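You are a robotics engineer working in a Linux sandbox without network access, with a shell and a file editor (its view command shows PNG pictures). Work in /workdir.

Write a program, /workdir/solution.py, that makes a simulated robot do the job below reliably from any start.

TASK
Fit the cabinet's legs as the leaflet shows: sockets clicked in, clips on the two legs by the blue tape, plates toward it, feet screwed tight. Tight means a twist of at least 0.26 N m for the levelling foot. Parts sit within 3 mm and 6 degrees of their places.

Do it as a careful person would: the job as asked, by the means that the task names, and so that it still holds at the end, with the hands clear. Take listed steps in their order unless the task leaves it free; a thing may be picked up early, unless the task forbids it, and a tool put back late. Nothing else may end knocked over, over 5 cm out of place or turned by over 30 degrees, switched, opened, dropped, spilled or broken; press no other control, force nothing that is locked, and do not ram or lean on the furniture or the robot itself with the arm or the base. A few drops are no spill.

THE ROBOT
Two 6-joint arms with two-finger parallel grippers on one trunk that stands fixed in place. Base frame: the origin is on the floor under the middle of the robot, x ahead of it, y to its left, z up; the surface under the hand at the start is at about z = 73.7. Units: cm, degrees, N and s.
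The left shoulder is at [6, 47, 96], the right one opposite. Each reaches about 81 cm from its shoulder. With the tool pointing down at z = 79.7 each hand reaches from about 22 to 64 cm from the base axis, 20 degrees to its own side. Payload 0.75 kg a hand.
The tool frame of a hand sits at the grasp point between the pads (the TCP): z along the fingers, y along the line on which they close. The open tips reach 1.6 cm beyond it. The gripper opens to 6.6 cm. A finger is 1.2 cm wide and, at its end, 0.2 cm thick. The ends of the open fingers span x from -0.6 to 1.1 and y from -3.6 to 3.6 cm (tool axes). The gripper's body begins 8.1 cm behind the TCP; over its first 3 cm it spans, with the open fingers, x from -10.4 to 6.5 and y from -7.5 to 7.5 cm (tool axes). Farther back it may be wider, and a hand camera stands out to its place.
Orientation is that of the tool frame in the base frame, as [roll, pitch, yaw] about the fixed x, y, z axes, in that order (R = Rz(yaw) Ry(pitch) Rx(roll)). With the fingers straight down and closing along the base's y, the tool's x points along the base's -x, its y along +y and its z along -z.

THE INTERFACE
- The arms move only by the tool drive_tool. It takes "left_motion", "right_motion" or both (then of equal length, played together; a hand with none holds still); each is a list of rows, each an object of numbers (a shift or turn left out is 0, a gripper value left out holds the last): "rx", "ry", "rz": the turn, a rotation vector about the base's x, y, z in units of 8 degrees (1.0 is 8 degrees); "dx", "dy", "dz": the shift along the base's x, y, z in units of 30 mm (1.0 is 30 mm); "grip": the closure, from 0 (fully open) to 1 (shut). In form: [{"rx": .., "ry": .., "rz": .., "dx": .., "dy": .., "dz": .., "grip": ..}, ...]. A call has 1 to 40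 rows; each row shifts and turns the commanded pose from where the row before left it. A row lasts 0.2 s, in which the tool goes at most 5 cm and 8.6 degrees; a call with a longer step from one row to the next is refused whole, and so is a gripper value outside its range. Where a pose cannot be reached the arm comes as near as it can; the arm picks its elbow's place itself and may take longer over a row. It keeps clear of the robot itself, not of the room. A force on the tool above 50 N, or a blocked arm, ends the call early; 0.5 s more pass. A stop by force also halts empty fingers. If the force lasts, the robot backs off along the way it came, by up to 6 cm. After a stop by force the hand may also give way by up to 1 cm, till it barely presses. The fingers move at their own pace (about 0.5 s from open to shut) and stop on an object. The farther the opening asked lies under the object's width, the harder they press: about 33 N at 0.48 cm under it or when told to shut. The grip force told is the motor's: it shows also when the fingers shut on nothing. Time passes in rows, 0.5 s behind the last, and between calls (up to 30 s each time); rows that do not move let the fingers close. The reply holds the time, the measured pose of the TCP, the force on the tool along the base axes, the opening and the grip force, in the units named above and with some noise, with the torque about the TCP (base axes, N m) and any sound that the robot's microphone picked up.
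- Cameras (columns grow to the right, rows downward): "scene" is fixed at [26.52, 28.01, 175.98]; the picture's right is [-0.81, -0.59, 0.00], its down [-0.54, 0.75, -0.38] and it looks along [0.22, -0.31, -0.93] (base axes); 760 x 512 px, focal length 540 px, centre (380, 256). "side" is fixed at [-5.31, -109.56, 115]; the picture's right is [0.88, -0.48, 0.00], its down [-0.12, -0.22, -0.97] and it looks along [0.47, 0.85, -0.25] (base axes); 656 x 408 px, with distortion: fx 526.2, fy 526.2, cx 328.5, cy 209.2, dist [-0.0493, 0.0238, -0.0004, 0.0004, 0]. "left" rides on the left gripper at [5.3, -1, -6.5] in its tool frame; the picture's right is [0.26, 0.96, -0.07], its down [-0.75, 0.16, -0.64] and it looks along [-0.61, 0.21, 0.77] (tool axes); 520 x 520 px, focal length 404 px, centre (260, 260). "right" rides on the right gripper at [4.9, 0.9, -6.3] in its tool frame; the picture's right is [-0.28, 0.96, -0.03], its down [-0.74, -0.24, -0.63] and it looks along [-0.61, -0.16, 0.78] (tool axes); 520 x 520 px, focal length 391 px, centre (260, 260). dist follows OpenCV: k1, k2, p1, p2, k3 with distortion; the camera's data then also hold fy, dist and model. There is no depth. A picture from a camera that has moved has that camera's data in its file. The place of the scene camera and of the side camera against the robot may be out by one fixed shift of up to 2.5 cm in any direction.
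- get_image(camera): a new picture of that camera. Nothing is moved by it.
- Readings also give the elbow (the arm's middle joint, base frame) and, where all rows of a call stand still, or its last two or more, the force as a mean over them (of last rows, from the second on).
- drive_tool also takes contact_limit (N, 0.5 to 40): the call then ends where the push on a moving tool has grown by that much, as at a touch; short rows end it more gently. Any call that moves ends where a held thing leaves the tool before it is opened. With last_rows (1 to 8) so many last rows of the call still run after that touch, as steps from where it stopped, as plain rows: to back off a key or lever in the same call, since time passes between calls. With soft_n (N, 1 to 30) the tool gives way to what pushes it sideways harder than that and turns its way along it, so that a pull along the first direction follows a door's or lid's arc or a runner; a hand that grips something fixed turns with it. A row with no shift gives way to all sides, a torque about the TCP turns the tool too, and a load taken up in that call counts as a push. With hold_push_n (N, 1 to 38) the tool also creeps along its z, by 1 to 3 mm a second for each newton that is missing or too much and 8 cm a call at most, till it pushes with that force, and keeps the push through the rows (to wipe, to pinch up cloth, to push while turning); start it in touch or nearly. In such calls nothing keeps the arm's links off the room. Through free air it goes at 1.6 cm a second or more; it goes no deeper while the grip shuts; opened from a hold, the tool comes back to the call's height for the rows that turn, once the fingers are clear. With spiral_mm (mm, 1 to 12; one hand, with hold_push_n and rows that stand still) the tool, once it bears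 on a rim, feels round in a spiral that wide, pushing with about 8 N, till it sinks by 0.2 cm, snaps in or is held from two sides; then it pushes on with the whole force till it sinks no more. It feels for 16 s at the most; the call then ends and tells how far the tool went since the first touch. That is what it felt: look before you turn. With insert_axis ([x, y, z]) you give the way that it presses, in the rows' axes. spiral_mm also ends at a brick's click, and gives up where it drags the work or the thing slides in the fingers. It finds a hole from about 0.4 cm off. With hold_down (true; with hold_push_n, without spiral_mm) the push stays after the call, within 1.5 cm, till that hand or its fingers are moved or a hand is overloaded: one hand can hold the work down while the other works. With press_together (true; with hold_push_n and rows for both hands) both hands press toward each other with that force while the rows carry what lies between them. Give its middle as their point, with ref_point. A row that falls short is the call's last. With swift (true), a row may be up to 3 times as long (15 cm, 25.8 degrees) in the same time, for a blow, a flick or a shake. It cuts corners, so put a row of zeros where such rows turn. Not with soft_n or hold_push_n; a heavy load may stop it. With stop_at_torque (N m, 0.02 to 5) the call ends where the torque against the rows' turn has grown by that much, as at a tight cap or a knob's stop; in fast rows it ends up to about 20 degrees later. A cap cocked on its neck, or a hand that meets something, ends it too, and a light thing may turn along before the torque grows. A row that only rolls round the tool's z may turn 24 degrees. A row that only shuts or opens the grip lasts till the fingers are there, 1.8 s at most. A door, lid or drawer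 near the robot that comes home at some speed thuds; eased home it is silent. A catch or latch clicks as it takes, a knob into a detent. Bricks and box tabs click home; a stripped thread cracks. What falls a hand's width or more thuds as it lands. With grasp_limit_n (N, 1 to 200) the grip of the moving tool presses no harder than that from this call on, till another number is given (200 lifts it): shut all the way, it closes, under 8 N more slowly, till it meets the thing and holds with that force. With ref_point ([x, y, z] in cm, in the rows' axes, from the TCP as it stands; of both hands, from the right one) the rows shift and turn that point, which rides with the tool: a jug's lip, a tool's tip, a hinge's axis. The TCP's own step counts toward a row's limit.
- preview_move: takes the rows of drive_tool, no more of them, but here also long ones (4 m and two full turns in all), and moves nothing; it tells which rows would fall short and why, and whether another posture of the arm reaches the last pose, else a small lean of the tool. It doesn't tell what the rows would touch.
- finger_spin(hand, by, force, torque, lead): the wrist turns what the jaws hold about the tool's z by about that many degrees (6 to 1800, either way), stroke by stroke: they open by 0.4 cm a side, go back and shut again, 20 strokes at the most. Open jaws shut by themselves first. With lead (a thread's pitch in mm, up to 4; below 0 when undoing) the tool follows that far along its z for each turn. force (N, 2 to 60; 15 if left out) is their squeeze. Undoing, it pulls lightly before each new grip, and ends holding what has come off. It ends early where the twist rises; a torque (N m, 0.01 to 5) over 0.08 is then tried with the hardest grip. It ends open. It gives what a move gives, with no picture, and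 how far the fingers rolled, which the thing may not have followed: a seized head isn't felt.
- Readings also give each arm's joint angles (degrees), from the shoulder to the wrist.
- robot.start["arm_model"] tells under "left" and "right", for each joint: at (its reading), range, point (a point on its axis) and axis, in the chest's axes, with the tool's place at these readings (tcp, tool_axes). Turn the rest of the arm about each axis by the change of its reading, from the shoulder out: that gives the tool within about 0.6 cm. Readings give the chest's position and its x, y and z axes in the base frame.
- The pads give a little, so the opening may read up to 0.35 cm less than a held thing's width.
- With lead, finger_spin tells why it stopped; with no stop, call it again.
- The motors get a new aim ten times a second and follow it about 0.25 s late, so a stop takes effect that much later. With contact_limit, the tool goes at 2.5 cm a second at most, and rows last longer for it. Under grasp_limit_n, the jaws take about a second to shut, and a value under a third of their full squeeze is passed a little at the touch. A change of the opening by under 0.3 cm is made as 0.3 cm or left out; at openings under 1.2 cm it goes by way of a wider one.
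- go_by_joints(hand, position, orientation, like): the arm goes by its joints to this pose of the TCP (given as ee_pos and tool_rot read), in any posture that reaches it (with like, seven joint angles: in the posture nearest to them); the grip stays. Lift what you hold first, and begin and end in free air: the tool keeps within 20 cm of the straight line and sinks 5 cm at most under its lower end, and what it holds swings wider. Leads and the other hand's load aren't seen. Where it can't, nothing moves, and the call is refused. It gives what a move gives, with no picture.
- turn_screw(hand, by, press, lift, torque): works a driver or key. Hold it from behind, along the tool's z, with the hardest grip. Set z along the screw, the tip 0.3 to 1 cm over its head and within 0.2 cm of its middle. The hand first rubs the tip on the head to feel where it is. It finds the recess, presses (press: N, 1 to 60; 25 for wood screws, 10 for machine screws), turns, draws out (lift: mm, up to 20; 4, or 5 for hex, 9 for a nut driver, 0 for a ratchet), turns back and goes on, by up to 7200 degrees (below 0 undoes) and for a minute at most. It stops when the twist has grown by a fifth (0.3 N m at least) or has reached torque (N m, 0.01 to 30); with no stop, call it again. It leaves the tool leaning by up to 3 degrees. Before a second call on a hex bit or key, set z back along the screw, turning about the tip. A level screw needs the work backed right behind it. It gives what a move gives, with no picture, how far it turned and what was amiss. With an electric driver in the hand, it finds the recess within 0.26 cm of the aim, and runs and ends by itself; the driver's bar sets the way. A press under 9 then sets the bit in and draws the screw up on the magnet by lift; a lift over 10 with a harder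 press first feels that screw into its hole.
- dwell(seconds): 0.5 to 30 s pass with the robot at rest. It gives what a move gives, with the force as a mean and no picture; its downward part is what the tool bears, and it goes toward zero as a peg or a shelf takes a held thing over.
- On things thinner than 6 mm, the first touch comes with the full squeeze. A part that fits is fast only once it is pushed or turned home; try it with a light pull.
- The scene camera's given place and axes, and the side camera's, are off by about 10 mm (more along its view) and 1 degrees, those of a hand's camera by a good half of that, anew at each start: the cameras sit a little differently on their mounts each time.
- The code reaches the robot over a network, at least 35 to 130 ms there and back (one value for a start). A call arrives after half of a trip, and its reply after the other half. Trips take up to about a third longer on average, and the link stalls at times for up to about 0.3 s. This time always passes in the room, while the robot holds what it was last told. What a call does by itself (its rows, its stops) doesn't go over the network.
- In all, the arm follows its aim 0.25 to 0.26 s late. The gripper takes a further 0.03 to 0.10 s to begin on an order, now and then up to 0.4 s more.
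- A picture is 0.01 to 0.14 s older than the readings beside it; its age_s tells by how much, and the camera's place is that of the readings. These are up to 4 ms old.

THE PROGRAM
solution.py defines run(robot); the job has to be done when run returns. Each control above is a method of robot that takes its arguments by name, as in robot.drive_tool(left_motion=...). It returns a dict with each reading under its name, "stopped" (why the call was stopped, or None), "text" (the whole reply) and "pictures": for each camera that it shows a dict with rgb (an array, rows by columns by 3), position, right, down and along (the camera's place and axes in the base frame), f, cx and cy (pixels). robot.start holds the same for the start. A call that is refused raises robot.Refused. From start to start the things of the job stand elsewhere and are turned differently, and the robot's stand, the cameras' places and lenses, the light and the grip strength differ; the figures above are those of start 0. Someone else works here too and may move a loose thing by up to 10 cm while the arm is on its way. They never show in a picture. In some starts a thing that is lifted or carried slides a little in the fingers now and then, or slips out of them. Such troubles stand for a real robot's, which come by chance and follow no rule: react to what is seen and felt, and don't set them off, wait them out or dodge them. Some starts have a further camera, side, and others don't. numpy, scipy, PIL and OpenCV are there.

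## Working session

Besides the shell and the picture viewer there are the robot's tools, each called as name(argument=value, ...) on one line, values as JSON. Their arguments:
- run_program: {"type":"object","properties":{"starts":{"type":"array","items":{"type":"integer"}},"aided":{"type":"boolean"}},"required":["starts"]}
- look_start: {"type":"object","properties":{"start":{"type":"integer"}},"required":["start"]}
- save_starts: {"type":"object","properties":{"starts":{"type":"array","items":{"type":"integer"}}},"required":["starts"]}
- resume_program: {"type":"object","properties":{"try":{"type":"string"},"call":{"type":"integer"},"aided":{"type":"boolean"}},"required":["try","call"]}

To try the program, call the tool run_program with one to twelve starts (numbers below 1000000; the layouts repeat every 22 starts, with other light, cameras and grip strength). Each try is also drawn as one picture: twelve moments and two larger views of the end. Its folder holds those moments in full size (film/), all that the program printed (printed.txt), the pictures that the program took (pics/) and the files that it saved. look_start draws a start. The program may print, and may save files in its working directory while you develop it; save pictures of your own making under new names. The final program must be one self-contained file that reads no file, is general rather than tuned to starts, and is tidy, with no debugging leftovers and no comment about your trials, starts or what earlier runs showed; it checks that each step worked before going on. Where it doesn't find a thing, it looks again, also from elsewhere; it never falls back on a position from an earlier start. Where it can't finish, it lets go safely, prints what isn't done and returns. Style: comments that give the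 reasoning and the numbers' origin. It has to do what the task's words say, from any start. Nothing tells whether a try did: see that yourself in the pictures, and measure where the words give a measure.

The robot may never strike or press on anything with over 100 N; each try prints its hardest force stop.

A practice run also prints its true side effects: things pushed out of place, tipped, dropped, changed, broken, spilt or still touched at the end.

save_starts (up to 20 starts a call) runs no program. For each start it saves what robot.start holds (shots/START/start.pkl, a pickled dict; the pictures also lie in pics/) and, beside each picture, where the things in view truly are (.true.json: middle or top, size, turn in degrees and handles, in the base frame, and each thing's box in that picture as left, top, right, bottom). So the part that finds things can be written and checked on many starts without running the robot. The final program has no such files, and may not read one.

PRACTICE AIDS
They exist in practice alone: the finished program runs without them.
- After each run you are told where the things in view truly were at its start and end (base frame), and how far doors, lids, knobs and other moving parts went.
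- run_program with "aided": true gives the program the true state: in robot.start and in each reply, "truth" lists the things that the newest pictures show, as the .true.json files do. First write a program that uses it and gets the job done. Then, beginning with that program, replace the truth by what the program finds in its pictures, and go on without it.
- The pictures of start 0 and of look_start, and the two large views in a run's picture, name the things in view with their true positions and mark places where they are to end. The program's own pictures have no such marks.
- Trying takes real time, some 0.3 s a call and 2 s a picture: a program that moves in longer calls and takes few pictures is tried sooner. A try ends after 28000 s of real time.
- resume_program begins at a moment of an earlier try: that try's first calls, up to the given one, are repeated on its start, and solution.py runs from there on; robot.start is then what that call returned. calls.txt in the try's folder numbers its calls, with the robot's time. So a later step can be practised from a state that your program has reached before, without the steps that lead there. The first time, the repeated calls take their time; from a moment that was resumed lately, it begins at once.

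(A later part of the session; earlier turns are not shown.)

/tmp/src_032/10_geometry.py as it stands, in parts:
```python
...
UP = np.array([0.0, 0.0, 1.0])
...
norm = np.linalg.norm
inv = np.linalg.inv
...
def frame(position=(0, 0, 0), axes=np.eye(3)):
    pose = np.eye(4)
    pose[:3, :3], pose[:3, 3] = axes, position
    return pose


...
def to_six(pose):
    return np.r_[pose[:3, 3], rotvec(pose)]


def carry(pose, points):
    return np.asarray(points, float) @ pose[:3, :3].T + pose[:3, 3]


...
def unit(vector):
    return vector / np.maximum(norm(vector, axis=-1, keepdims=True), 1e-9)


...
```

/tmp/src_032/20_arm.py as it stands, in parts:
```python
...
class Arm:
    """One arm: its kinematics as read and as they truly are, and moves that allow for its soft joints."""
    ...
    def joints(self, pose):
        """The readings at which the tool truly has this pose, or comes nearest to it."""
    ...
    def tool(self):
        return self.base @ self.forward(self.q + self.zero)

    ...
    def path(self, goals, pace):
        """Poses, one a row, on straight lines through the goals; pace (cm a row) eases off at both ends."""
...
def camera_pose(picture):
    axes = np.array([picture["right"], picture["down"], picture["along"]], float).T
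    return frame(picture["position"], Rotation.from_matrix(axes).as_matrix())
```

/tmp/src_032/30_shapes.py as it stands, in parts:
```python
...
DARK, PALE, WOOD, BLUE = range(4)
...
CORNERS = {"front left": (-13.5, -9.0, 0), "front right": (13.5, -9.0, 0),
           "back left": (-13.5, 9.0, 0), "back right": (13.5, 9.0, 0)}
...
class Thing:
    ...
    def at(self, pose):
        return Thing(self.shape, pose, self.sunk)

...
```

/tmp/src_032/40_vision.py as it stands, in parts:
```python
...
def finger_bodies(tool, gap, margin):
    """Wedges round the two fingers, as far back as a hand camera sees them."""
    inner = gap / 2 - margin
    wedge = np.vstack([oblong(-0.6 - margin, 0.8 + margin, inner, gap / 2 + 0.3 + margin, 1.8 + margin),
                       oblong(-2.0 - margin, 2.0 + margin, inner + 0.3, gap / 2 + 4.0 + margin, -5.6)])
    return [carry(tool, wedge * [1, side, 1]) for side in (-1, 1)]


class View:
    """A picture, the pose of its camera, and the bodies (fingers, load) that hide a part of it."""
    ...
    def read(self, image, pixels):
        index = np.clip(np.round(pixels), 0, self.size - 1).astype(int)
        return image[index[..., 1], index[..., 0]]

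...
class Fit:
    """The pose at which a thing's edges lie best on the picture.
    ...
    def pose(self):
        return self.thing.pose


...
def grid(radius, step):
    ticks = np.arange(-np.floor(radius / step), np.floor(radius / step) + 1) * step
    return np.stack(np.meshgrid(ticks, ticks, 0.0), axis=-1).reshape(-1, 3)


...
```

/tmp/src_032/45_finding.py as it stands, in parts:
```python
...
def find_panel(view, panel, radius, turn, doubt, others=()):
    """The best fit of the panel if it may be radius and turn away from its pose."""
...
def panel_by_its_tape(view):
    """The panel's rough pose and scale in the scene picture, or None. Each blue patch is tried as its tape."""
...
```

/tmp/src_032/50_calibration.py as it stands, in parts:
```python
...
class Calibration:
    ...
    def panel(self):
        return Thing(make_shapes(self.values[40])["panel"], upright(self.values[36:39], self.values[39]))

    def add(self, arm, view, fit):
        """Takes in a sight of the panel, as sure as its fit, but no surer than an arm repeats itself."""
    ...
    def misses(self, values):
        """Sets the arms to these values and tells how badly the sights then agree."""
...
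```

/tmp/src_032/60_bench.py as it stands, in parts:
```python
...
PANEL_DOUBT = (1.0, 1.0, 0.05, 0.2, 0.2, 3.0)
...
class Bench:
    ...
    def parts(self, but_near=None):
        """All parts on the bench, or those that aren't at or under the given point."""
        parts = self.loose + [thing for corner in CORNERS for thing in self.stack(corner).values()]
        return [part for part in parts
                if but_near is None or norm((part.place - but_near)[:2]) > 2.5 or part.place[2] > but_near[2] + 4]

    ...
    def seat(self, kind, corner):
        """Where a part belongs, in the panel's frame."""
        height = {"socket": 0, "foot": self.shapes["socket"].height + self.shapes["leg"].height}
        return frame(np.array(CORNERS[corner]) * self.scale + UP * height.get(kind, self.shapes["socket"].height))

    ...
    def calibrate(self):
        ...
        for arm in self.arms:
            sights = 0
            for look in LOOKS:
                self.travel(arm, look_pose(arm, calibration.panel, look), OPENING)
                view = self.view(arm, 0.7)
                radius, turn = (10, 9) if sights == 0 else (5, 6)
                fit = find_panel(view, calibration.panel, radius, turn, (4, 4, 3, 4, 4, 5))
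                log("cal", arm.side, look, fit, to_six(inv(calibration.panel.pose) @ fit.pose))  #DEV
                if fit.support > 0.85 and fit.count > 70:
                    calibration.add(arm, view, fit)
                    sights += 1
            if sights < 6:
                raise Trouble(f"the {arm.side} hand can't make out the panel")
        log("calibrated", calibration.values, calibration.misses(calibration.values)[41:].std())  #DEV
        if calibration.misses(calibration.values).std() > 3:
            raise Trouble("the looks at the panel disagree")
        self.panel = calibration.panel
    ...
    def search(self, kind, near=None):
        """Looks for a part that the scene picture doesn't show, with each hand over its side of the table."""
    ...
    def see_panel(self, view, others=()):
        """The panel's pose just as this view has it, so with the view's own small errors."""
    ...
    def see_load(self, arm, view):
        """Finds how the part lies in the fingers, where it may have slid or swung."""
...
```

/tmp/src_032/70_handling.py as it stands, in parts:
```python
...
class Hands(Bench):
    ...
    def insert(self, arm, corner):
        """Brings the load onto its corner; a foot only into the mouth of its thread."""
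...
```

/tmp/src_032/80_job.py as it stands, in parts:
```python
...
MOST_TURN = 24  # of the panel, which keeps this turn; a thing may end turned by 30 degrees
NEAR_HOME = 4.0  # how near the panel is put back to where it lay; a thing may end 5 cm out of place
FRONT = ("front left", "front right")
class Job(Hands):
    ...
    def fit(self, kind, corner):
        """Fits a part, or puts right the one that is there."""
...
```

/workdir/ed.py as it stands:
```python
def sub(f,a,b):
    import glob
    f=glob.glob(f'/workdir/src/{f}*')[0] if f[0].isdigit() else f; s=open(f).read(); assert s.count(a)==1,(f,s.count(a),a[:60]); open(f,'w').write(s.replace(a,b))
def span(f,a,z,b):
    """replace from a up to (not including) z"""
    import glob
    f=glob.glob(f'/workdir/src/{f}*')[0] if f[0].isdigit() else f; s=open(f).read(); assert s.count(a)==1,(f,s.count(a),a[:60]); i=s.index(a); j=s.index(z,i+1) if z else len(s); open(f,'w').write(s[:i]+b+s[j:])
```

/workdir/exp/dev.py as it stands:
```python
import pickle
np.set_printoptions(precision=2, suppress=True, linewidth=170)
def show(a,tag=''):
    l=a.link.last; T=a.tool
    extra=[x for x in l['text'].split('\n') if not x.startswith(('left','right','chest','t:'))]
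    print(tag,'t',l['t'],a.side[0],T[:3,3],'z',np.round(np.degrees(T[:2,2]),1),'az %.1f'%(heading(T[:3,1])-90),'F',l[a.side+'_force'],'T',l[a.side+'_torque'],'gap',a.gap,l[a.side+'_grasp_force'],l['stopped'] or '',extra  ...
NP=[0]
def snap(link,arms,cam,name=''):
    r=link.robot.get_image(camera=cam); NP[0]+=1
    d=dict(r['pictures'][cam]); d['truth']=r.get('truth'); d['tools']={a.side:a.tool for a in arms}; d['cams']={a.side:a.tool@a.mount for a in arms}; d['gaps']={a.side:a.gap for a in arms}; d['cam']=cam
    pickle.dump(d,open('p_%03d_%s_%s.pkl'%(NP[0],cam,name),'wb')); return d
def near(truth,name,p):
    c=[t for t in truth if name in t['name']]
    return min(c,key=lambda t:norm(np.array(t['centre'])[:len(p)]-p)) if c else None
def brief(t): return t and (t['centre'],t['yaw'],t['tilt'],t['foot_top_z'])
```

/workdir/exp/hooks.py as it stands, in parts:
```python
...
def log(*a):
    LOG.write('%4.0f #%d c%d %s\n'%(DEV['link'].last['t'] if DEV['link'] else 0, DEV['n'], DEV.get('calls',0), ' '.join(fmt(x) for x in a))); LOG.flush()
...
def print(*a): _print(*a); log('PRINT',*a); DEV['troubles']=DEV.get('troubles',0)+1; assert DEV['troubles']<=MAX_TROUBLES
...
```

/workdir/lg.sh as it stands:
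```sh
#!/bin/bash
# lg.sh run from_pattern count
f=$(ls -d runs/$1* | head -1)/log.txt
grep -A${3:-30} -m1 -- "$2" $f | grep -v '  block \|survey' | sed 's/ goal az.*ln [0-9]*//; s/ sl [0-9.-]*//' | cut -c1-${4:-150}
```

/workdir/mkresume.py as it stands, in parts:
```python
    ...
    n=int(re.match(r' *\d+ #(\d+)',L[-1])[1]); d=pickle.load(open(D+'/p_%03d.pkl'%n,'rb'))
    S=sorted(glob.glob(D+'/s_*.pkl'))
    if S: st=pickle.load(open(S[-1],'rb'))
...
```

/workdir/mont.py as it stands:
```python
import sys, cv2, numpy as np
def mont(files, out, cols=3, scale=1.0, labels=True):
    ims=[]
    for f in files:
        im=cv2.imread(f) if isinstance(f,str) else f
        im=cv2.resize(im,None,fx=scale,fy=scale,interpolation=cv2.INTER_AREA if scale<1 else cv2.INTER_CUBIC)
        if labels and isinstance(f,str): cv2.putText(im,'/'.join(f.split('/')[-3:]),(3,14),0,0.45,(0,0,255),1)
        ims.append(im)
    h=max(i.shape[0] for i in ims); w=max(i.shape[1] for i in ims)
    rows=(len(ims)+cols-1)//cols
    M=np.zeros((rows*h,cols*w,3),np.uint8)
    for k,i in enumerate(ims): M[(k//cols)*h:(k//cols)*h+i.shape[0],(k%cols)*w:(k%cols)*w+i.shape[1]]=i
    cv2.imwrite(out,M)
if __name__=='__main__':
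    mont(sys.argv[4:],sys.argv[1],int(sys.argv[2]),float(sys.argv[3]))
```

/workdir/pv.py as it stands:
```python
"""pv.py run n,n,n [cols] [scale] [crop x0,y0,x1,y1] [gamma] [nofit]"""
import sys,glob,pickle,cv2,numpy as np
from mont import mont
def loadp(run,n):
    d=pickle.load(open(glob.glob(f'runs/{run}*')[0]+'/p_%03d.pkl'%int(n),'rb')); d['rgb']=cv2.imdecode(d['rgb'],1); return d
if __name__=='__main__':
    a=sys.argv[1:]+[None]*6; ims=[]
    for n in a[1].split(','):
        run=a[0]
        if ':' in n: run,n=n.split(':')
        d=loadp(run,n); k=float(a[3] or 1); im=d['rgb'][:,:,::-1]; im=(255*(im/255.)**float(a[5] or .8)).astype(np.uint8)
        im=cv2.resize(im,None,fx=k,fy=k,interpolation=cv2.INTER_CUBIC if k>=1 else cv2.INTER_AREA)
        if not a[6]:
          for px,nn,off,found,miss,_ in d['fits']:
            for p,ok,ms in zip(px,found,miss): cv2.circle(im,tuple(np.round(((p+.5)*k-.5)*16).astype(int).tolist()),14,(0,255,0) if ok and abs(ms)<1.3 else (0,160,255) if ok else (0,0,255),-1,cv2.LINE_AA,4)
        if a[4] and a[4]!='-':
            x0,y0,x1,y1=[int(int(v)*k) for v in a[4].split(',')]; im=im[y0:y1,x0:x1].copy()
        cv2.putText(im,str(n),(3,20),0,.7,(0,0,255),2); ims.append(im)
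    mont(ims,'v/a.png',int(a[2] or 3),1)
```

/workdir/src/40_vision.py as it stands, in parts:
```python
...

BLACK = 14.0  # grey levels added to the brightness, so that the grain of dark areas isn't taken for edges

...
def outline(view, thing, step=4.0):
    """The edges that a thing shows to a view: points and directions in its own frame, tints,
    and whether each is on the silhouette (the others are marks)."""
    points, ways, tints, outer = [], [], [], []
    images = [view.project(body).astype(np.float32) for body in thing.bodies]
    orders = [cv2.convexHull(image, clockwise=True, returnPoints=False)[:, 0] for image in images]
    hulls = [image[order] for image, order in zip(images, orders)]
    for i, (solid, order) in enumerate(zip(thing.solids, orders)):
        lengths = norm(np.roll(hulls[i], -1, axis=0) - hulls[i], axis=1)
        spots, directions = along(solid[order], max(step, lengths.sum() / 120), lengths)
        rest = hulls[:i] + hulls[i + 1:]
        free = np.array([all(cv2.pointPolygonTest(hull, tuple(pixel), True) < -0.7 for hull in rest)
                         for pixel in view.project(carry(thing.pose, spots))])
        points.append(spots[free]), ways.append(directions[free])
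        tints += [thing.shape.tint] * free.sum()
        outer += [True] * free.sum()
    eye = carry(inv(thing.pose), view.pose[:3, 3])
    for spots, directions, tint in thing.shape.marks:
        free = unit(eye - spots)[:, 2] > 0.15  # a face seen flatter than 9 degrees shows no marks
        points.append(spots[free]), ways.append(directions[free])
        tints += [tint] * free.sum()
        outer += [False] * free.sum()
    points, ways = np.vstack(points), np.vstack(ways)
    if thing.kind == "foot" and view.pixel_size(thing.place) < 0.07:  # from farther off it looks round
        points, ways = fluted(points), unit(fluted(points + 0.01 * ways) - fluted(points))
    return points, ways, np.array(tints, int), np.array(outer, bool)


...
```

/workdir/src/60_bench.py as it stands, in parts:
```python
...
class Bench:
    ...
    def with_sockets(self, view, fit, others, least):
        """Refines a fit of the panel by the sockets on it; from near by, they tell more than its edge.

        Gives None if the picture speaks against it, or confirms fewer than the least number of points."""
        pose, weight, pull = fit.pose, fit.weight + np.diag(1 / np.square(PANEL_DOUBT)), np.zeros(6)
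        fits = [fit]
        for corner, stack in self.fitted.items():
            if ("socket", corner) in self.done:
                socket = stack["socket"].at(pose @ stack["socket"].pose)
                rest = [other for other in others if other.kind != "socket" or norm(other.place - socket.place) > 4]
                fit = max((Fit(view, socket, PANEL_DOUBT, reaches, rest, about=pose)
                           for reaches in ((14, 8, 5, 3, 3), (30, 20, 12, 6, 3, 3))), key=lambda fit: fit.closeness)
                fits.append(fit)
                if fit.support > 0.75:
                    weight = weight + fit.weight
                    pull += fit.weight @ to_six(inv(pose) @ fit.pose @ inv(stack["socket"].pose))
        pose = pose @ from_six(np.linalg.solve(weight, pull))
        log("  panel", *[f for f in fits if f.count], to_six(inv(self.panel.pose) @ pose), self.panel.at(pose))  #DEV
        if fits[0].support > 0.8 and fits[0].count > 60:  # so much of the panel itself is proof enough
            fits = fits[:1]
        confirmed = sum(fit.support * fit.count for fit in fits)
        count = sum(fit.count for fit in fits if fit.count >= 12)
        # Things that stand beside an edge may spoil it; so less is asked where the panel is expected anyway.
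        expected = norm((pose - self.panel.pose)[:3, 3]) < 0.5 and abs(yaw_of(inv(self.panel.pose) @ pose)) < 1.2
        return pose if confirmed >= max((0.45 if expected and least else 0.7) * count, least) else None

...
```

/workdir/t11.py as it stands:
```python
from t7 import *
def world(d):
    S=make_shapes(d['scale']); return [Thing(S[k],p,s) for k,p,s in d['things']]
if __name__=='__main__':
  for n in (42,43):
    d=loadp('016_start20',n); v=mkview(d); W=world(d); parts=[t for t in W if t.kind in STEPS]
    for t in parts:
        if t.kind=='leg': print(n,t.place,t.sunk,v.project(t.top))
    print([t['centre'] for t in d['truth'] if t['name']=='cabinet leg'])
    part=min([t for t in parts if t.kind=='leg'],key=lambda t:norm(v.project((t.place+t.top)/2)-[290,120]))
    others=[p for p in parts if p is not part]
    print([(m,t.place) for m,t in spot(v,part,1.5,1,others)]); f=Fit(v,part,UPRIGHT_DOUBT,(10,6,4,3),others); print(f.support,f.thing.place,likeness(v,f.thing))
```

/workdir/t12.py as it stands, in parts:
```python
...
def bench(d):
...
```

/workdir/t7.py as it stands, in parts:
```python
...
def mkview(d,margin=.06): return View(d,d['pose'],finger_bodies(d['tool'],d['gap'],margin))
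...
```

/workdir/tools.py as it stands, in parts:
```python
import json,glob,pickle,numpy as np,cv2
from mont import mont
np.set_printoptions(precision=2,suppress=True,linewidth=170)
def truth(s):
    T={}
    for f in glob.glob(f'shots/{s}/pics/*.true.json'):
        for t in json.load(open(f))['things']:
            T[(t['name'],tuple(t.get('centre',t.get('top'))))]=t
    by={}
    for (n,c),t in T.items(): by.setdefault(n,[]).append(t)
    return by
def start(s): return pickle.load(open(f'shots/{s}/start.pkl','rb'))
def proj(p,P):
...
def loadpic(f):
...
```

View /workdir/v/a.png

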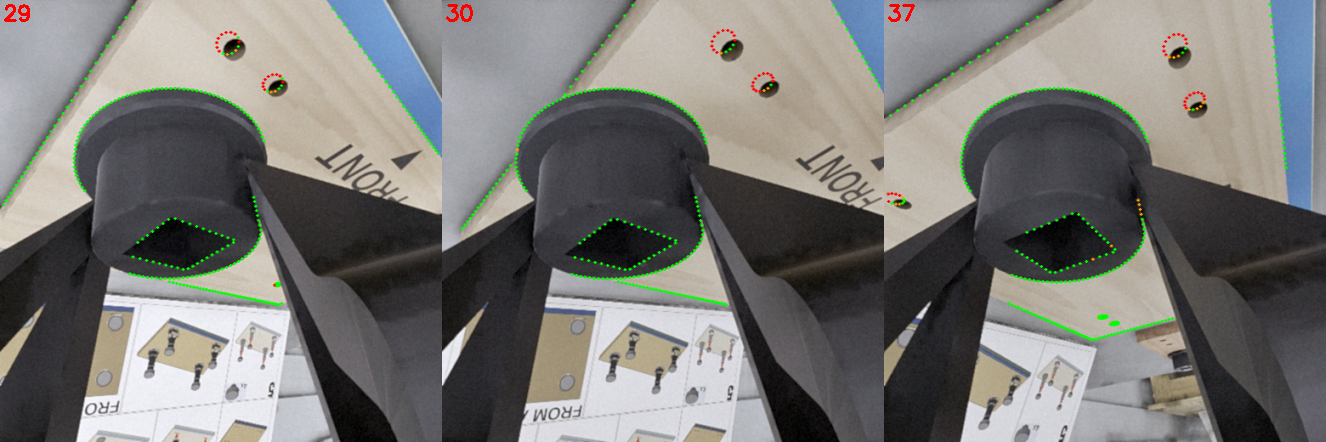

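```bash
cd /workdir && cat > /tmp/a2.py <<'E'
import re,glob,numpy as np
for D in sorted(glob.glob('/workdir/runs/02[67]_*')+glob.glob('/workdir/runs/032_*')):
    L=open(D+'/log.txt').read().split('\n'); side=None; O={'l':[],'r':[]}; S=[]
    for l in L:
        if m:=re.search(r'round ([lr])\[',l): side=m[1]
        if (m:=re.search(r'load sup ([\d.]+)/\d+ \[(.*?)\]',l)):
            S.append(float(m[1]))
            if side and float(m[1])>.8: O[side].append(float(m[2].split()[1]))
            side=None
    cal=re.search(r'calibrated \[.*\] (\S+)','\n'.join(L))[1]
    print(D[-3:],cal,*['%s %.2f+-%.2f'%(k,np.median(v),np.std(v)) for k,v in O.items()],sorted(S)[:2],end=' | ' if int(D[-3:])%2 else '\n')
E
python3 /tmp/a2.py; cat > t19.py <<'E'
"""does a multi-start change the panel's fit?"""
from t12 import *
from multiprocessing import Pool
import re
dev.log=lambda *a:0
def one(key):
    run,n=key; d=loadp(run,n); b,arm=bench(d); v=mkview(d)
    try:
        if arm.load: b.see_load(arm,v)
    except Trouble: pass
    others=b.parts(); fit=Fit(v,b.panel,PANEL_DOUBT,(14,8,5,3,3),others)
    t0=time.time(); fits=[Fit(v,b.panel.at(fit.pose@frame(s)),PANEL_DOUBT,(5,3,3),others) for s in grid(0.6,0.2)]
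    best=max([fit]+fits,key=lambda f:(f.support-.5)*f.count); o=to_six(inv(fit.pose)@best.pose)
    return run,n,arm.load and arm.load.kind,fit.support,fit.count,best.support,best.count,o[[0,1,5]],to_six(inv(b.panel.pose)@best.pose)[[0,1,5]],time.time()-t0
if __name__=='__main__':
    K=[]
    for D in sorted(glob.glob('/workdir/runs/02[67]_*')+glob.glob('/workdir/runs/032_*')):
        if D.endswith(('242','239')): continue
        K+=sorted({(D.split('/')[-1],int(m[0])) for m in re.findall(r'#(\d+) c\d+   panel sup ([\d.]+)/(\d+)',open(D+'/log.txt').read()) if float(m[1])<.93 and int(m[2])>=12})
    print(len(K))
    with Pool(2) as p: R=p.map(one,K)
    for r in R:
        if norm(r[7][:2])>.12: print(r[0][-3:],*r[1:3],'%.2f/%d -> %.2f/%d'%r[3:7],*r[7:9])
    print(np.mean([r[-1] for r in R]))
E
time python3 t19.py
```

```text
220 1.49 l 0.01+-0.01 r 0.01+-0.01 [0.86, 0.88]
221 0.60 l 0.01+-0.01 r 0.02+-0.01 [0.83, 0.86] | 222 0.43 l 0.00+-0.01 r -0.01+-0.01 [0.72, 0.83]
223 0.34 l 0.03+-0.01 r 0.01+-0.02 [0.87, 0.88] | 224 0.76 l 0.00+-0.01 r -0.02+-0.01 [0.79, 0.83]
225 0.60 l 0.05+-0.00 r 0.01+-0.01 [0.8, 0.81] | 226 0.50 l 0.00+-0.01 r -0.03+-0.01 [0.88, 0.89]
227 0.37 l -0.03+-0.00 r -0.03+-0.01 [0.72, 0.86] | 228 1.34 l 0.01+-0.01 r -0.11+-0.02 [0.84, 0.84]
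229 0.43 l 0.00+-0.01 r -0.02+-0.01 [0.69, 0.73] | 230 0.33 l 0.01+-0.01 r 0.00+-0.01 [0.79, 0.82]
231 0.63 l 0.00+-0.01 r -0.02+-0.01 [0.78, 0.81] | 232 0.45 l -0.01+-0.01 r -0.01+-0.01 [0.86, 0.87]
233 0.36 l 0.01+-0.01 r -0.01+-0.01 [0.8, 0.81] | 234 0.42 l -0.02+-0.01 r 0.00+-0.01 [0.78, 0.79]
235 0.50 l 0.00+-0.00 r 0.00+-0.01 [0.73, 0.85] | 236 0.43 l 0.00+-0.01 r 0.00+-0.00 [0.82, 0.87]
237 0.45 l 0.01+-0.01 r -0.01+-0.01 [0.86, 0.9] | 238 0.41 l 0.01+-0.00 r -0.02+-0.01 [0.83, 0.88]
239 1.00 l 0.01+-0.01 r -0.05+-0.02 [0.79, 0.81] | 240 1.27 l 0.01+-0.01 r 0.06+-0.01 [0.8, 0.85]
241 0.34 l 0.03+-0.01 r 0.01+-0.01 [0.84, 0.86] | 242 0.73 l 0.00+-0.01 r -0.07+-0.01 [0.49, 0.64]
245 0.35 l 0.01+-0.01 r 0.02+-0.02 [0.86, 0.87] | 264 0.29 l 0.01+-0.00 r 0.00+-0.01 [0.79, 0.8]
267 1.11 l 0.02+-0.01 r -0.18+-0.02 [0.72, 0.81] | 269 1.02 l 0.02+-0.01 r 0.00+-0.01 [0.79, 0.81] | 272 0.71 l -0.01+-0.01 r -0.25+-0.02 [0.5, 0.5]
275 0.47 l -0.01+-0.01 r 0.00+-0.01 [0.85, 0.89] | 276 0.52 l 0.00+-0.01 r -0.04+-0.01 [0.72, 0.82]
278 0.41 l 0.00+-0.00 r -0.01+-0.00 [0.85, 0.85]
280 1.10 l 0.01+-0.01 r -0.01+-0.01 [0.66, 0.73]
283 1.19 l -0.01+-0.01 r 0.05+-0.01 [0.88, 0.89] | 284 0.65 l 0.02+-0.01 r 0.03+-0.01 [0.81, 0.89]
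300 0.42 l 0.00+-0.01 r -0.01+-0.02 [0.81, 0.82]
305 0.98 l 0.01+-0.01 r 0.00+-0.01 [0.85, 0.85] | 25
222 56 leg 0.77/48 -> 1.00/47 [-0.11 -0.14 -0.63] [-0.1   0.04  0.09]
223 46 leg 0.78/51 -> 1.00/52 [-0.07 -0.14  0.75] [-0.08  0.02 -0.1 ]
224 46 leg 0.91/70 -> 0.96/70 [-0.19  0.   -0.01] [-0.01  0.06 -0.11]
231 64 clip 0.89/18 -> 1.00/20 [-0.16 -0.24  0.83] [-0.15 -0.3   1.24]
236 56 leg 0.92/53 -> 0.96/53 [0.15 0.02 0.1 ] [0.01 0.02 0.11]
237 29 socket 0.85/157 -> 0.99/157 [-0.17  0.05 -0.04] [-0.11 -0.02  0.06]
238 67 foot 0.87/54 -> 0.91/54 [-0.12  0.   -0.01] [0.01 0.   0.19]
264 56 leg 0.72/57 -> 1.00/57 [ 0.08 -0.17 -0.78] [-0.03 -0.02  0.12]
267 72 foot 0.91/58 -> 1.00/58 [-0.3   0.02 -0.09] [-0.05 -0.1  -0.04]
272 29 socket 0.83/144 -> 1.00/145 [-0.42 -0.   -0.  ] [-0.32  0.05  0.11]
272 37 socket 0.79/174 -> 0.81/180 [-0.17  0.01 -0.09] [0.01 0.15 0.05]
272 78 None 0.89/129 -> 1.00/128 [0.14 0.01 0.09] [0.07 0.11 0.09]
0.14526357650756835
real	0m3.330s
user	0m5.679s
sys	0m0.212s
```

```bash
cd /workdir && cat src/50_calibration.py; grep " cal " runs/032_start272/log.txt | cut -c12-110; grep -n "def mkview" -A4 t*.py | head
```

```text
# ---------------------------------------------------------------------------
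# Calibration. The hands truly lie degrees from where they are read, and the parts have under 1 mm
# of play. So each hand looks at the panel from many sides, and one fit finds the arms' errors,
# the panel's pose and the scale of the kit.
# ---------------------------------------------------------------------------

# The spread of an arm's errors: six joint zeros, the camera's seat, the arm's base (shift, turn).
ARM_DOUBT = np.array([1, 1, 1, 3, 3, 2] + [0.5] * 3 + [0.6] * 3 + [0.5] * 3 + [0.8] * 3)
# Each look: the point of the panel (toward the arm's side, toward the back), the hand's turn from
# outward, its lean, the camera's distance. Wide turns and leans tell the wrist's errors apart.
LOOKS = [(2, 0, 0, 0, 42), (8, -2, 0, 0, 30), (9, 0, 60, 0, 28), (9, -4, 130, 0, 26), (9, 0, -60, 0, 28),
         (9, -4, -130, 0, 26), (10, -6, 0, -12, 24), (0, 0, 0, 30, 34), (9, 4, 35, 25, 28), (9, 4, -35, 25, 28)]


def look_pose(arm, panel, look):
    across, back, turn, lean, distance = look
    target = carry(panel.pose, [-np.sign(arm.shoulder[1]) * across, back, 0])
    pose = arm.looking(leaning(arm.outward(target) + turn, lean), target, distance)
    pose[2, 3] = max(pose[2, 3], panel.place[2] + 16)  # over the legs in their block, whatever the errors
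    while arm.slack(pose) < 1.5:
        pose = shifted(pose, -0.5 * toward(arm.outward(pose[:3, 3])))
    return pose


class Calibration:
    def __init__(self, arms, pose, scale):
        self.arms, self.sights = arms, []
        self.first = np.r_[np.zeros(36), pose[:3, 3], yaw_of(pose), scale]
        self.doubt = np.r_[ARM_DOUBT, ARM_DOUBT, 4, 4, 2, 3, 0.03]
        self.values = self.first

    @property
    def panel(self):
        return Thing(make_shapes(self.values[40])["panel"], upright(self.values[36:39], self.values[39]))

    def add(self, arm, view, fit):
        """Takes in a sight of the panel, as sure as its fit, but no surer than an arm repeats itself."""
        spread = inv(fit.weight + 0.01 * np.eye(6)) + np.diag([0.03] * 3 + [0.05] * 3) ** 2
        self.sights.append((arm, arm.q, inv(view.pose) @ fit.pose, fit.thing.shape.scale,
                            np.linalg.cholesky(inv(spread)).T))
        self.values = least_squares(self.misses, self.values, x_scale=self.doubt, loss="soft_l1", f_scale=3.0,
                                    max_nfev=12).x
        self.misses(self.values)

    def misses(self, values):
        """Sets the arms to these values and tells how badly the sights then agree."""
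        for arm, errors in zip(self.arms, values[:36].reshape(2, 18)):
            arm.zero, arm.mount = errors[:6], arm.bracket @ from_six(errors[6:12])
            arm.base = frame(arm.shoulder) @ from_six(errors[12:]) @ frame(-arm.shoulder)
        panel, misses = upright(values[36:39], values[39]), [(values - self.first) / self.doubt]
        for arm, q, seen, scale, weight in self.sights:
            seen = frame(seen[:3, 3] * values[40] / scale, seen[:3, :3])
            misses.append(weight @ to_six(inv(arm.base @ arm.forward(q + arm.zero) @ arm.mount @ seen) @ panel))
        return np.concatenate(misses)


cal left (2, 0, 0, 0, 42) sup 1.00/205 [-1.42 -0.38 0.82 -0.18 0.76 3.76]
cal left (8, -2, 0, 0, 30) sup 1.00/151 [0.48 0.09 0.27 -0.63 0.55 1.37]
 cal left (9, 0, 60, 0, 28) sup 1.00/150 [-0.07 1.15 -0.06 0.25 0.54 -0.01]
 cal left (9, -4, 130, 0, 26) sup 1.00/73 [0.02 0.12 0.01 0.19 -0.07 -0.00]
 cal left (9, 0, -60, 0, 28) sup 1.00/256 [0.03 0.08 -0.04 0.07 -0.02 0.03]
 cal left (9, -4, -130, 0, 26) sup 1.00/68 [-0.03 -0.04 0.04 0.09 -0.07 0.03]
 cal left (10, -6, 0, -12, 24) sup 1.00/170 [0.01 -0.04 0.00 -0.11 -0.04 0.01]
 cal left (0, 0, 0, 30, 34) sup 1.00/149 [-0.05 -0.01 0.02 0.13 0.08 0.08]
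3 cal left (9, 4, 35, 25, 28) sup 1.00/86 [-0.00 -0.04 0.02 0.01 0.02 -0.01]
5 cal left (9, 4, -35, 25, 28) sup 1.00/168 [-0.04 -0.04 -0.04 0.11 0.13 -0.01]
8 cal right (2, 0, 0, 0, 42) sup 1.00/239 [-0.70 0.33 0.62 0.61 0.93 0.84]
0 cal right (8, -2, 0, 0, 30) sup 1.00/176 [-0.03 -0.12 -0.04 -0.16 -0.02 0.11]
2 cal right (9, 0, 60, 0, 28) sup 0.89/228 [-0.06 -0.18 0.25 -0.71 -0.06 0.06]
4 cal right (9, -4, 130, 0, 26) sup 0.83/63 [-0.28 -0.32 1.49 4.79 0.72 -0.23]
6 cal right (9, 0, -60, 0, 28) sup 1.00/78 [0.18 -0.30 0.54 1.27 1.01 0.23]
8 cal right (9, -4, -130, 0, 26) sup 1.00/58 [-0.14 -0.35 0.03 0.27 -0.19 -0.05]
0 cal right (10, -6, 0, -12, 24) sup 1.00/152 [-0.03 0.13 -0.04 0.10 -0.16 -0.12]
2 cal right (0, 0, 0, 30, 34) sup 1.00/170 [-0.37 0.17 -0.03 0.06 0.11 0.26]
4 cal right (9, 4, 35, 25, 28) sup 0.78/204 [0.35 0.19 0.27 -1.17 0.38 0.48]
6 cal right (9, 4, -35, 25, 28) sup 1.00/127 [-0.02 -0.05 0.12 0.08 0.12 0.23]
t7.py:3:def mkview(d,margin=.06): return View(d,d['pose'],finger_bodies(d['tool'],d['gap'],margin))
t7.py-4-def clipshape(p,sc):
t7.py-5-    ro,ri,h,px,y0,y1,nx,pz0,pz1=p
t7.py-6-    plate=np.array([[-0.9,-y0,pz1],[-px,-y0,pz1],[-px,-y1-.02,pz1]]); plate=np.vstack([plate,plate[::-1]*[-1,1,1]])
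t7.py-7-    return Shape("clip",sc,PALE,waist=4.15,period=360,solids=[drum(ro,0,h,.1),prism(oblong(-px,px,-y1,-y0,pz0),pz1-pz0),prism(oblong(-nx,nx,-2.6,-1.9,.07),h-.14)],
```

```bash
cd /workdir && cat > /tmp/e3.py <<'E'
import sys; sys.path.insert(0,'/workdir')
from ed import *
sub('40','''        free = unit(eye - spots)[:, 2] > 0.15  # a face seen flatter than 9 degrees shows no marks
''','''        free = unit(eye - spots)[:, 2] > 0.15  # a face seen flatter than 9 degrees shows no marks
        if tint == WOOD and norm(eye) < NEARBY:  # where a board shows its side, the lower edge may pass for the upper
            free &= (np.cross(directions, UP) * (eye - spots)).sum(axis=1) < 0
''')
sub('40','''BLACK = 14.0 ''','''NEARBY = 70.0
BLACK = 14.0 ''')
E
python3 /tmp/e3.py; cat > t20.py <<'E'
"""offline replay of the calibration: t20.py NEARBY LEASTCOUNT"""
from t11 import *
import dev,re,types
from multiprocessing import Pool
def replay(D,near,least):
    dev.NEARBY=near; run=D.split('/')[-1]; S=pickle.load(open(sorted(glob.glob(D+'/s_*.pkl'))[0],'rb'))
    first=dict(S['start']); first['pictures']={k:dict(p,rgb=np.zeros(p['rgb'],np.uint8)) for k,p in first['pictures'].items()}
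    j=Job(types.SimpleNamespace(start=first)); d=loadp(run,1); c=Calibration(j.arms,*panel_by_its_tape(View(d,camera_pose(d)))); c.misses(c.values)
    Arm.q=property(lambda s:s._q); used=[]
    for n in range(2,22):
        d=loadp(run,n); arm=j.arms[d['cam']=='right']; z,b=arm.zero,arm.base; arm.zero,arm.base=np.zeros(6),np.eye(4); arm._q=arm.joints(camera_pose(d)@inv(arm.bracket)); arm.zero,arm.base=z,b
        view=View(d,arm.tool@arm.mount,finger_bodies(arm.tool,d['gap'],.7)); k=sum(s[0] is arm for s in c.sights)
        fit=find_panel(view,c.panel,*((10,9) if k==0 else (5,6)),(4,4,3,4,4,5))
        ok=fit.support>.85 and fit.count>least; used.append('.' if ok else 'x' if fit.support<=.85 else 'c')
        if ok: c.add(arm,view,fit)
    side=None; O={'l':[],'r':[]}
    for l in open(D+'/log.txt'):
        if m:=re.search(r'round ([lr])\[',l): side=m[1]
        if (m:=re.search(r'load sup ([\d.]+)/\d+ \[(.*?)\]',l)):
            if side and float(m[1])>.8: O[side].append(float(m[2].split()[1]))
            side=None
    ys=[carry(a.mount@inv(s[2]),[0,np.median(O[a.side[0]]),.5])[1] for a,s in zip(j.arms,S['arms'])]
    return run[-3:],c.misses(c.values)[41:].std(),ys,''.join(used),c.values[40]
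if __name__=='__main__':
    Ds=sorted(glob.glob('/workdir/runs/02[67]_*')+glob.glob('/workdir/runs/032_*'))
    with Pool(2) as p: R=p.starmap(replay,[(D,float(sys.argv[1]),int(sys.argv[2])) for D in Ds])
    for r in R:
        if r[1]>.6 or max(map(abs,r[2]))>.045 or r[3].count('.')<15: print(r[0],'%.2f'%r[1],np.array(r[2]),r[3])
    print('mean res %.2f rms y %.3f used %.1f'%(np.mean([r[1] for r in R]),np.sqrt(np.mean(np.square([r[2] for r in R]))),np.mean([r[3].count('.') for r in R])))
E
export OMP_NUM_THREADS=1; time python3 t20.py 0 70 | tail -1; python3 t20.py 70 45
```

```text
multiprocessing.pool.RemoteTraceback: 
"""
Traceback (most recent call last):
  File "/workdir/t20.py", line 8, in replay
    j=Job(types.SimpleNamespace(start=first)); d=loadp(run,1); c=Calibration(j.arms,*panel_by_its_tape(View(d,camera_pose(d)))); c.misses(c.values)
  File "<string>", line 1844, in __init__
  File "<string>", line 1069, in __init__
  File "<string>", line 189, in __init__
  File "/workdir/t20.py", line 9, in <lambda>
    Arm.q=property(lambda s:s._q); used=[]
                            ^^^^
AttributeError: 'Arm' object has no attribute '_q'. Did you mean: 'q'?
"""

The above exception was the direct cause of the following exception:

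Traceback (most recent call last):
  File "/workdir/t20.py", line 26, in <module>
    with Pool(2) as p: R=p.starmap(replay,[(D,float(sys.argv[1]),int(sys.argv[2])) for D in Ds])
                         ~~~~~~~~~^^^^^^^^^^^^^^^^^^^^^^^^^^^^^^^^^^^^^^^^^^^^^^^^^^^^^^^^^^^^^^
AttributeError: 'Arm' object has no attribute '_q'

real	0m10.739s
user	0m18.192s
sys	0m0.374s
multiprocessing.pool.RemoteTraceback: 
"""
Traceback (most recent call last):
  File "/workdir/t20.py", line 8, in replay
    j=Job(types.SimpleNamespace(start=first)); d=loadp(run,1); c=Calibration(j.arms,*panel_by_its_tape(View(d,camera_pose(d)))); c.misses(c.values)
  File "<string>", line 1844, in __init__
  File "<string>", line 1069, in __init__
  File "<string>", line 189, in __init__
  File "/workdir/t20.py", line 9, in <lambda>
    Arm.q=property(lambda s:s._q); used=[]
                            ^^^^
AttributeError: 'Arm' object has no attribute '_q'. Did you mean: 'q'?
"""

The above exception was the direct cause of the following exception:

Traceback (most recent call last):
  File "/workdir/t20.py", line 26, in <module>
    with Pool(2) as p: R=p.starmap(replay,[(D,float(sys.argv[1]),int(sys.argv[2])) for D in Ds])
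                         ~~~~~~~~~^^^^^^^^^^^^^^^^^^^^^^^^^^^^^^^^^^^^^^^^^^^^^^^^^^^^^^^^^^^^^^
AttributeError: 'Arm' object has no attribute '_q'
```

```bash
cd /workdir && sed -i 's/Arm.q=property(lambda s:s._q);/Arm._q=np.zeros(6); Arm.q=property(lambda s:s._q);/' t20.py; export OMP_NUM_THREADS=1; python3 t20.py 0 70 2>&1| tail -1; python3 t20.py 70 45 2>&1 | tail -30
```

```text
mean res 0.67 rms y 0.036 used 18.1
224 1.27 [ 0.03 -0.02] ....................
226 0.64 [-0.02 -0.04] ....................
mean res 0.39 rms y 0.019 used 19.8
```

```bash
cd /workdir; sed -i 's/fit.support > 0.85 and fit.count > 70/fit.support > 0.85 and fit.count > 45/' src/60_bench.py; cat > t21.py <<'E'
"""see_panel old against new"""
from t12 import *
from multiprocessing import Pool
import re,collections
def one(key):
    run,n=key; d=loadp(run,n); out=[]
    for near in (0,70):
        dev.NEARBY=near; b,arm=bench(d); v=mkview(d); F=[]; P0=b.panel.pose
        dev.log=lambda *a:F.append(['%.2f/%d'%(x.support,x.count) for x in a if isinstance(x,Fit)]) if a[0]=='  panel' else 0
        try:
            if arm.load: b.see_load(arm,v)
        except Trouble: pass
        try: p=b.see_panel(v)
        except Trouble: p=None
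        out.append((p,F))
    c=min(CORNERS,key=lambda c:norm((P0@b.seat('socket',c)-d['tool'])[:2,3])); s=b.seat('socket',c)
    return run[-3:],n,arm.load and arm.load.kind,[None if p is None else to_six(inv(P0@s)@p@s)[[0,1,5]] for p,F in out],[F for p,F in out]
if __name__=='__main__':
    K=[]
    for D in sorted(glob.glob('/workdir/runs/02[67]_*')+glob.glob('/workdir/runs/032_*')):
        if D.endswith(('242','239')): continue
        K+=sorted({(D.split('/')[-1],int(m)) for m in re.findall(r'#(\d+) c\d+   panel ',open(D+'/log.txt').read())})
    with Pool(2) as p: R=p.map(one,K)
    print(len(R),'blind',[collections.Counter(r[2] for r in R if sum(int(x.split('/')[1]) for x in r[4][i][-1] if int(x.split('/')[1])>=12)==0) for i in (0,1)])
    for r in R:
        a,b=r[3]
        if a is None or b is None or norm((a-b)[:2])>.15 or abs((a-b)[2])>.9: print(*r[:3],a,b,*r[4])
E
export OMP_NUM_THREADS=1; time python3 t21.py 2>&1 | cut -c1-200 | tail -40
```

```text
1405 blind [Counter({'leg': 12, 'socket': 1}), Counter({'leg': 12, 'socket': 1})]
237 29 socket [ 0.08 -0.05  0.11] [-0.1  -0.01  0.05] [['0.85/157']] [['1.00/110']]
240 30 None [0.12 0.05 0.43] [-0.05  0.04  0.41] [['0.97/161', '0.95/91']] [['0.98/156', '0.94/90']]
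267 41 None [-0.13 -0.11 -0.45] [-0.52 -0.05 -0.57] [['0.97/91', '1.00/20']] [['1.00/79', '1.00/19']]
269 66 clip [ 0.02 -0.08 -1.38] [-0.07  0.   -0.04] [['1.00/15', '1.00/30']] [['1.00/30']]
269 67 clip [ 0.01 -0.02 -0.16] [-0.11  0.08  0.01] [['1.00/16', '1.00/29']] [['1.00/29']]
272 29 socket [0.12 0.07 0.11] [-0.29  0.07  0.09] [['0.83/144']] [['1.00/108']]
272 30 socket [ 0.18  0.01 -0.05] [-0.43  0.   -0.16] [['0.76/110']] [['1.00/82']]
272 37 socket [0.2  0.17 0.14] [-0.39  0.16 -0.12] [['0.79/174']] [['1.00/159']]
278 41 None [ 0.06 -0.03 -0.18] [-0.26  0.   -0.29] [['0.98/90', '1.00/18']] [['1.00/79', '1.00/18']]
278 46 leg [ 0.08  0.   -0.38] [-0.07  0.01 -0.05] [['0.96/80', '0.99/104', '1.00/32']] [['1.00/42', '0.99/104', '1.00/32']]
real	3m12.045s
user	6m10.955s
sys	0m3.356s
```

```bash
cd /workdir && cat > /tmp/e4.py <<'E'
import sys; sys.path.insert(0,'/workdir')
from ed import *
sub('60','''            if ("socket", corner) in self.done:
''','''            if "socket" in stack:
''')
sub('60','''                fits.append(fit)
                if fit.support > 0.75:
''','''                if fit.support > 0.75 or ("socket", corner) in self.done:  # one that isn't done may stand high
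                    fits.append(fit)
                if fit.support > 0.75:
''')
sub('40','''NEARBY = 70.0
''','''NEARBY = 70.0  # a hand camera looks from less than this, the scene camera from a metre
''')
E
python3 /tmp/e4.py; cat > /tmp/a3.py <<'E'
import re,glob
for D in sorted(glob.glob('/workdir/runs/02[67]_*')+glob.glob('/workdir/runs/032_*')):
    L=open(D+'/log.txt').read().split('\n'); step=''
    for i,l in enumerate(L):
        if '==' in l: step=l.split('==')[1]
        if '  panel ' in l and 'touch' in L[i+1] and sum(int(c) for c in re.findall(r'sup [\d.]+/(\d+)',l) if int(c)>=12)<20:
            r=[x for k in L[i+2:i+7] for x in re.findall(r'circle ([\d.]+)',k)]
            print(D[-3:],step,l[5:l.index('[')],r[-1])
E
python3 /tmp/a3.py
```

```text
221  back left socket 0 #35 c173   panel sup 1.00/17  0.00
227  back left socket 0 #35 c166   panel sup 1.00/17  0.00
229  back left socket 0 #35 c167   panel sup 1.00/18  0.00
239  back left socket 0 #43 c214   panel sup 1.00/16  0.00
240  back left socket 0 #36 c182   panel sup 1.00/15  0.00
275  back right socket 0 #40 c198   panel sup 1.00/18  0.00
278  back left socket 0 #35 c162   panel sup 0.94/17  0.08
```

```bash
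cd /workdir && sed -i 's/^NEAR_HOME = 4.0 /NEAR_HOME = 3.4 /' src/80_job.py && export OMP_NUM_THREADS=1 && sed -i "s#^keys=.*#keys=list(range(22))+['027_start234','032_start278','032_start300']#; s/Pool(4)/Pool(2)/" /tmp/m4.py && python3 /tmp/m4.py | cut -c1-100; python3 t12.py 027_start239:30 032_start267:41
```

```text
0 0 55.5 off 3.0 in 9.7 turn -24 90:14l(0, 0) 1s
1 1 57.3 off 3.3 in 7.8 turn 24 90:13l(0, 0) 1s
2 2 56.3 off 1.6 in 6.3 turn 24 90:12r(0, 0) 1s
3 3 60.7 off 3.4 in 3.7 turn -21 90:9l(0, 0) 2s
4 4 55.6 off 1.2 in 9.2 turn 3 90:14l(0, 0) 1s
5 5 59.8 off 3.4 in 3.1 turn 6 90:9l(0, 0) 4s
6 6 57.4 off 3.1 in 2.1 turn -9 90:7l(0, 0) 1s
7 7 56.5 off 3.3 in 11.7 turn 3 90:16l(0, 0) 1s
8 8 61.9 off 3.0 in 6.7 turn -9 90:12l(5, 5) 1s
9 9 55.4 off 3.0 in 2.5 turn -3 90:8l(0, 0) 1s
10 10 55.8 off 1.0 in 4.8 turn 9 90:10l(0, 0) 1s
11 11 56.8 off 3.2 in 5.3 turn 12 90:11l(-5, -5) 1s
12 12 55.4 off 3.2 in 8.3 turn 0 90:13l(-5, -5) 1s
13 13 56.6 off 2.4 in 2.4 turn -0 90:8l(-5, -5) 1s
14 14 60.5 off 3.3 in 0.5 turn -9 90:7l(0, 0) 1s
14 234 60.5 off 3.3 in 0.7 turn -9 90:7l(0, 0) 1s
14 278 60.5 off 3.3 in 0.5 turn -9 90:7l(0, 0) 1s
14 300 60.5 off 3.3 in 0.7 turn -9 90:7l(0, 0) 1s
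15 15 57.5 off 3.0 in 2.2 turn 3 90:7l(0, 0) 1s
16 16 58.3 off 2.0 in 5.3 turn -21 90:11l(0, 0) 1s
17 17 55.4 off 0.9 in 4.5 turn -0 90:10r(0, 0) 1s
18 18 56.8 off 0.7 in 8.0 turn 3 90:13l(0, 0) 1s
19 19 56.0 off 0.1 in 6.3 turn -3 90:3l(0, 0) 180:9r(0, 0) 90:8l(0, 0) 7s
20 20 60.0 off 0.3 in 8.9 turn 24 90:12l(5, 5) 180:10r(5, 5) 3s
21 21 55.8 off 2.8 in 0.8 turn 6 90:6r(0, 0) 1s
027_start239:30
      panel 0.67/153 c0.66 [-0.13  0.11  0.05  0.12  0.17 -0.06] [53.11 12.2  75.97]
      panel 0.67/153 c0.66 [-0.13  0.11  0.05  0.12  0.17 -0.05] [53.11 12.2  75.97]
032_start267:41
      panel 1.00/79 c0.99 1.00/19 c0.86 0.91/160 c0.71 [-0.13  0.05  0.04 -0.11  0.29 -0.2 ] [44.26 10.23 76.76]
```

```bash
cd /workdir; grep -m1 survey runs/032_start275/log.txt | grep -o "survey [^ ]* [^ ]*\|clip\[[^]]*\] y[-0-9]*"; ./lg.sh 032_start275 "== front right clip" 60 130 | grep -v "sight$" | head -22; grep -A1 "PRINT" runs/032_start275/log.txt | head -1; grep survey runs/032_start275/log.txt | cut -c1-30
```

```text
survey 27.45 4.80
clip[34.95 33.01 73.71] y-87
clip[31.15 45.50 73.71] y-54
 644 #60 c416 == front right clip 0
 647 #61 c418   search [42.00 47.00 96.00] None
 650 #62 c420   search [61.00 47.00 96.00] None
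 652 #63 c422   search [60.00 25.00 96.00] None
 655 #64 c424   search [42.00 25.00 96.00] None
 658 #65 c426   search [40.00 5.00 96.00] None
 660 #66 c428   search [56.00 5.00 96.00] None
 666 #67 c431   search [42.00 -47.00 96.00] None
 668 #68 c433   search [61.00 -47.00 96.00] None
 671 #69 c435   search [60.00 -25.00 96.00] None
 674 #70 c437   search [42.00 -25.00 96.00] None
 676 #71 c439   search [40.00 -5.00 96.00] None
 679 #72 c441   search [56.00 -5.00 96.00] None
 679 #72 c441 PRINT front right clip: no loose clip is to be seen
 679 #72 c441 == front right clip 1
 697 #74 c453   sight sup 0.95/245 0.86 0
 697 #74 c453   look 12.50 [0.01 0.01 -0.08] clip[31.14 45.55 73.63] y-54 t0.5
 700 #74 c455   round l[31.16 45.51 75.69] az 30 ln 0 Fz 4 Tz 0.04 gap 6.57 off[0.01 -0.05 -0.06]
 704 #74 c458   lifted clip False l[31.07 45.57 77.98] az 30 ln 0 Fz -7 Tz -0.02 gap 4.28 off[-0.07 0.05 -0.17]
 711 #75 c460   load sup 0.90/236 [-0.06 0.01 0.01 -0.08 -0.54 -0.26] clip[33.96 7.93 87.01] y-100 t0.5
 711 #75 c460   panel sup 1.00/39 sup 0.00/7 [0.06 0.01 -0.00 -0.00 -0.00 0.09] panel[37.41 2.20 75.62] y-85 t0.0
 717 #75 c465   down l[34.49 -0.72 77.57] az -16 ln 0 Fz 5 Tz -0.03 gap 4.28 off[0.03 -0.03 -0.07]
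 679 #72 c441 PRINT front right clip: no loose clip is to be seen
  88 #22 c48 survey 27.45 4.80
 193 #31 c113 survey 27.45 4.8
 691 #73 c451 survey 27.45 4.8
1547 #95 c900 survey 27.45 4.8
1593 #97 c913 survey 27.45 4.8
1620 #99 c924 survey 27.45 4.8
```

```bash
cd /workdir && python3 - <<'E'
from pv import *
ims=[]
for n in (22,31):
    d=loadp('032_start275',n); P=d['pose'] if d['pose'] is not None else None
    s=(np.array([31.15,45.5,75])-P[:3,3])@P[:3,:3]; u,v=(s[:2]/s[2]*d['f']+[d['cx'],d['cy']]).astype(int)
    ims.append(cv2.resize(d['rgb'][max(v-65,0):v+65,max(u-65,0):u+65,::-1],(390,390),interpolation=cv2.INTER_CUBIC))
ims.append(cv2.resize(loadp('032_start275',61)['rgb'][:,:,::-1],(390,390),interpolation=cv2.INTER_AREA))
cv2.imwrite('v/a.png',np.hstack(ims))
E
```

```text
(no output)
```

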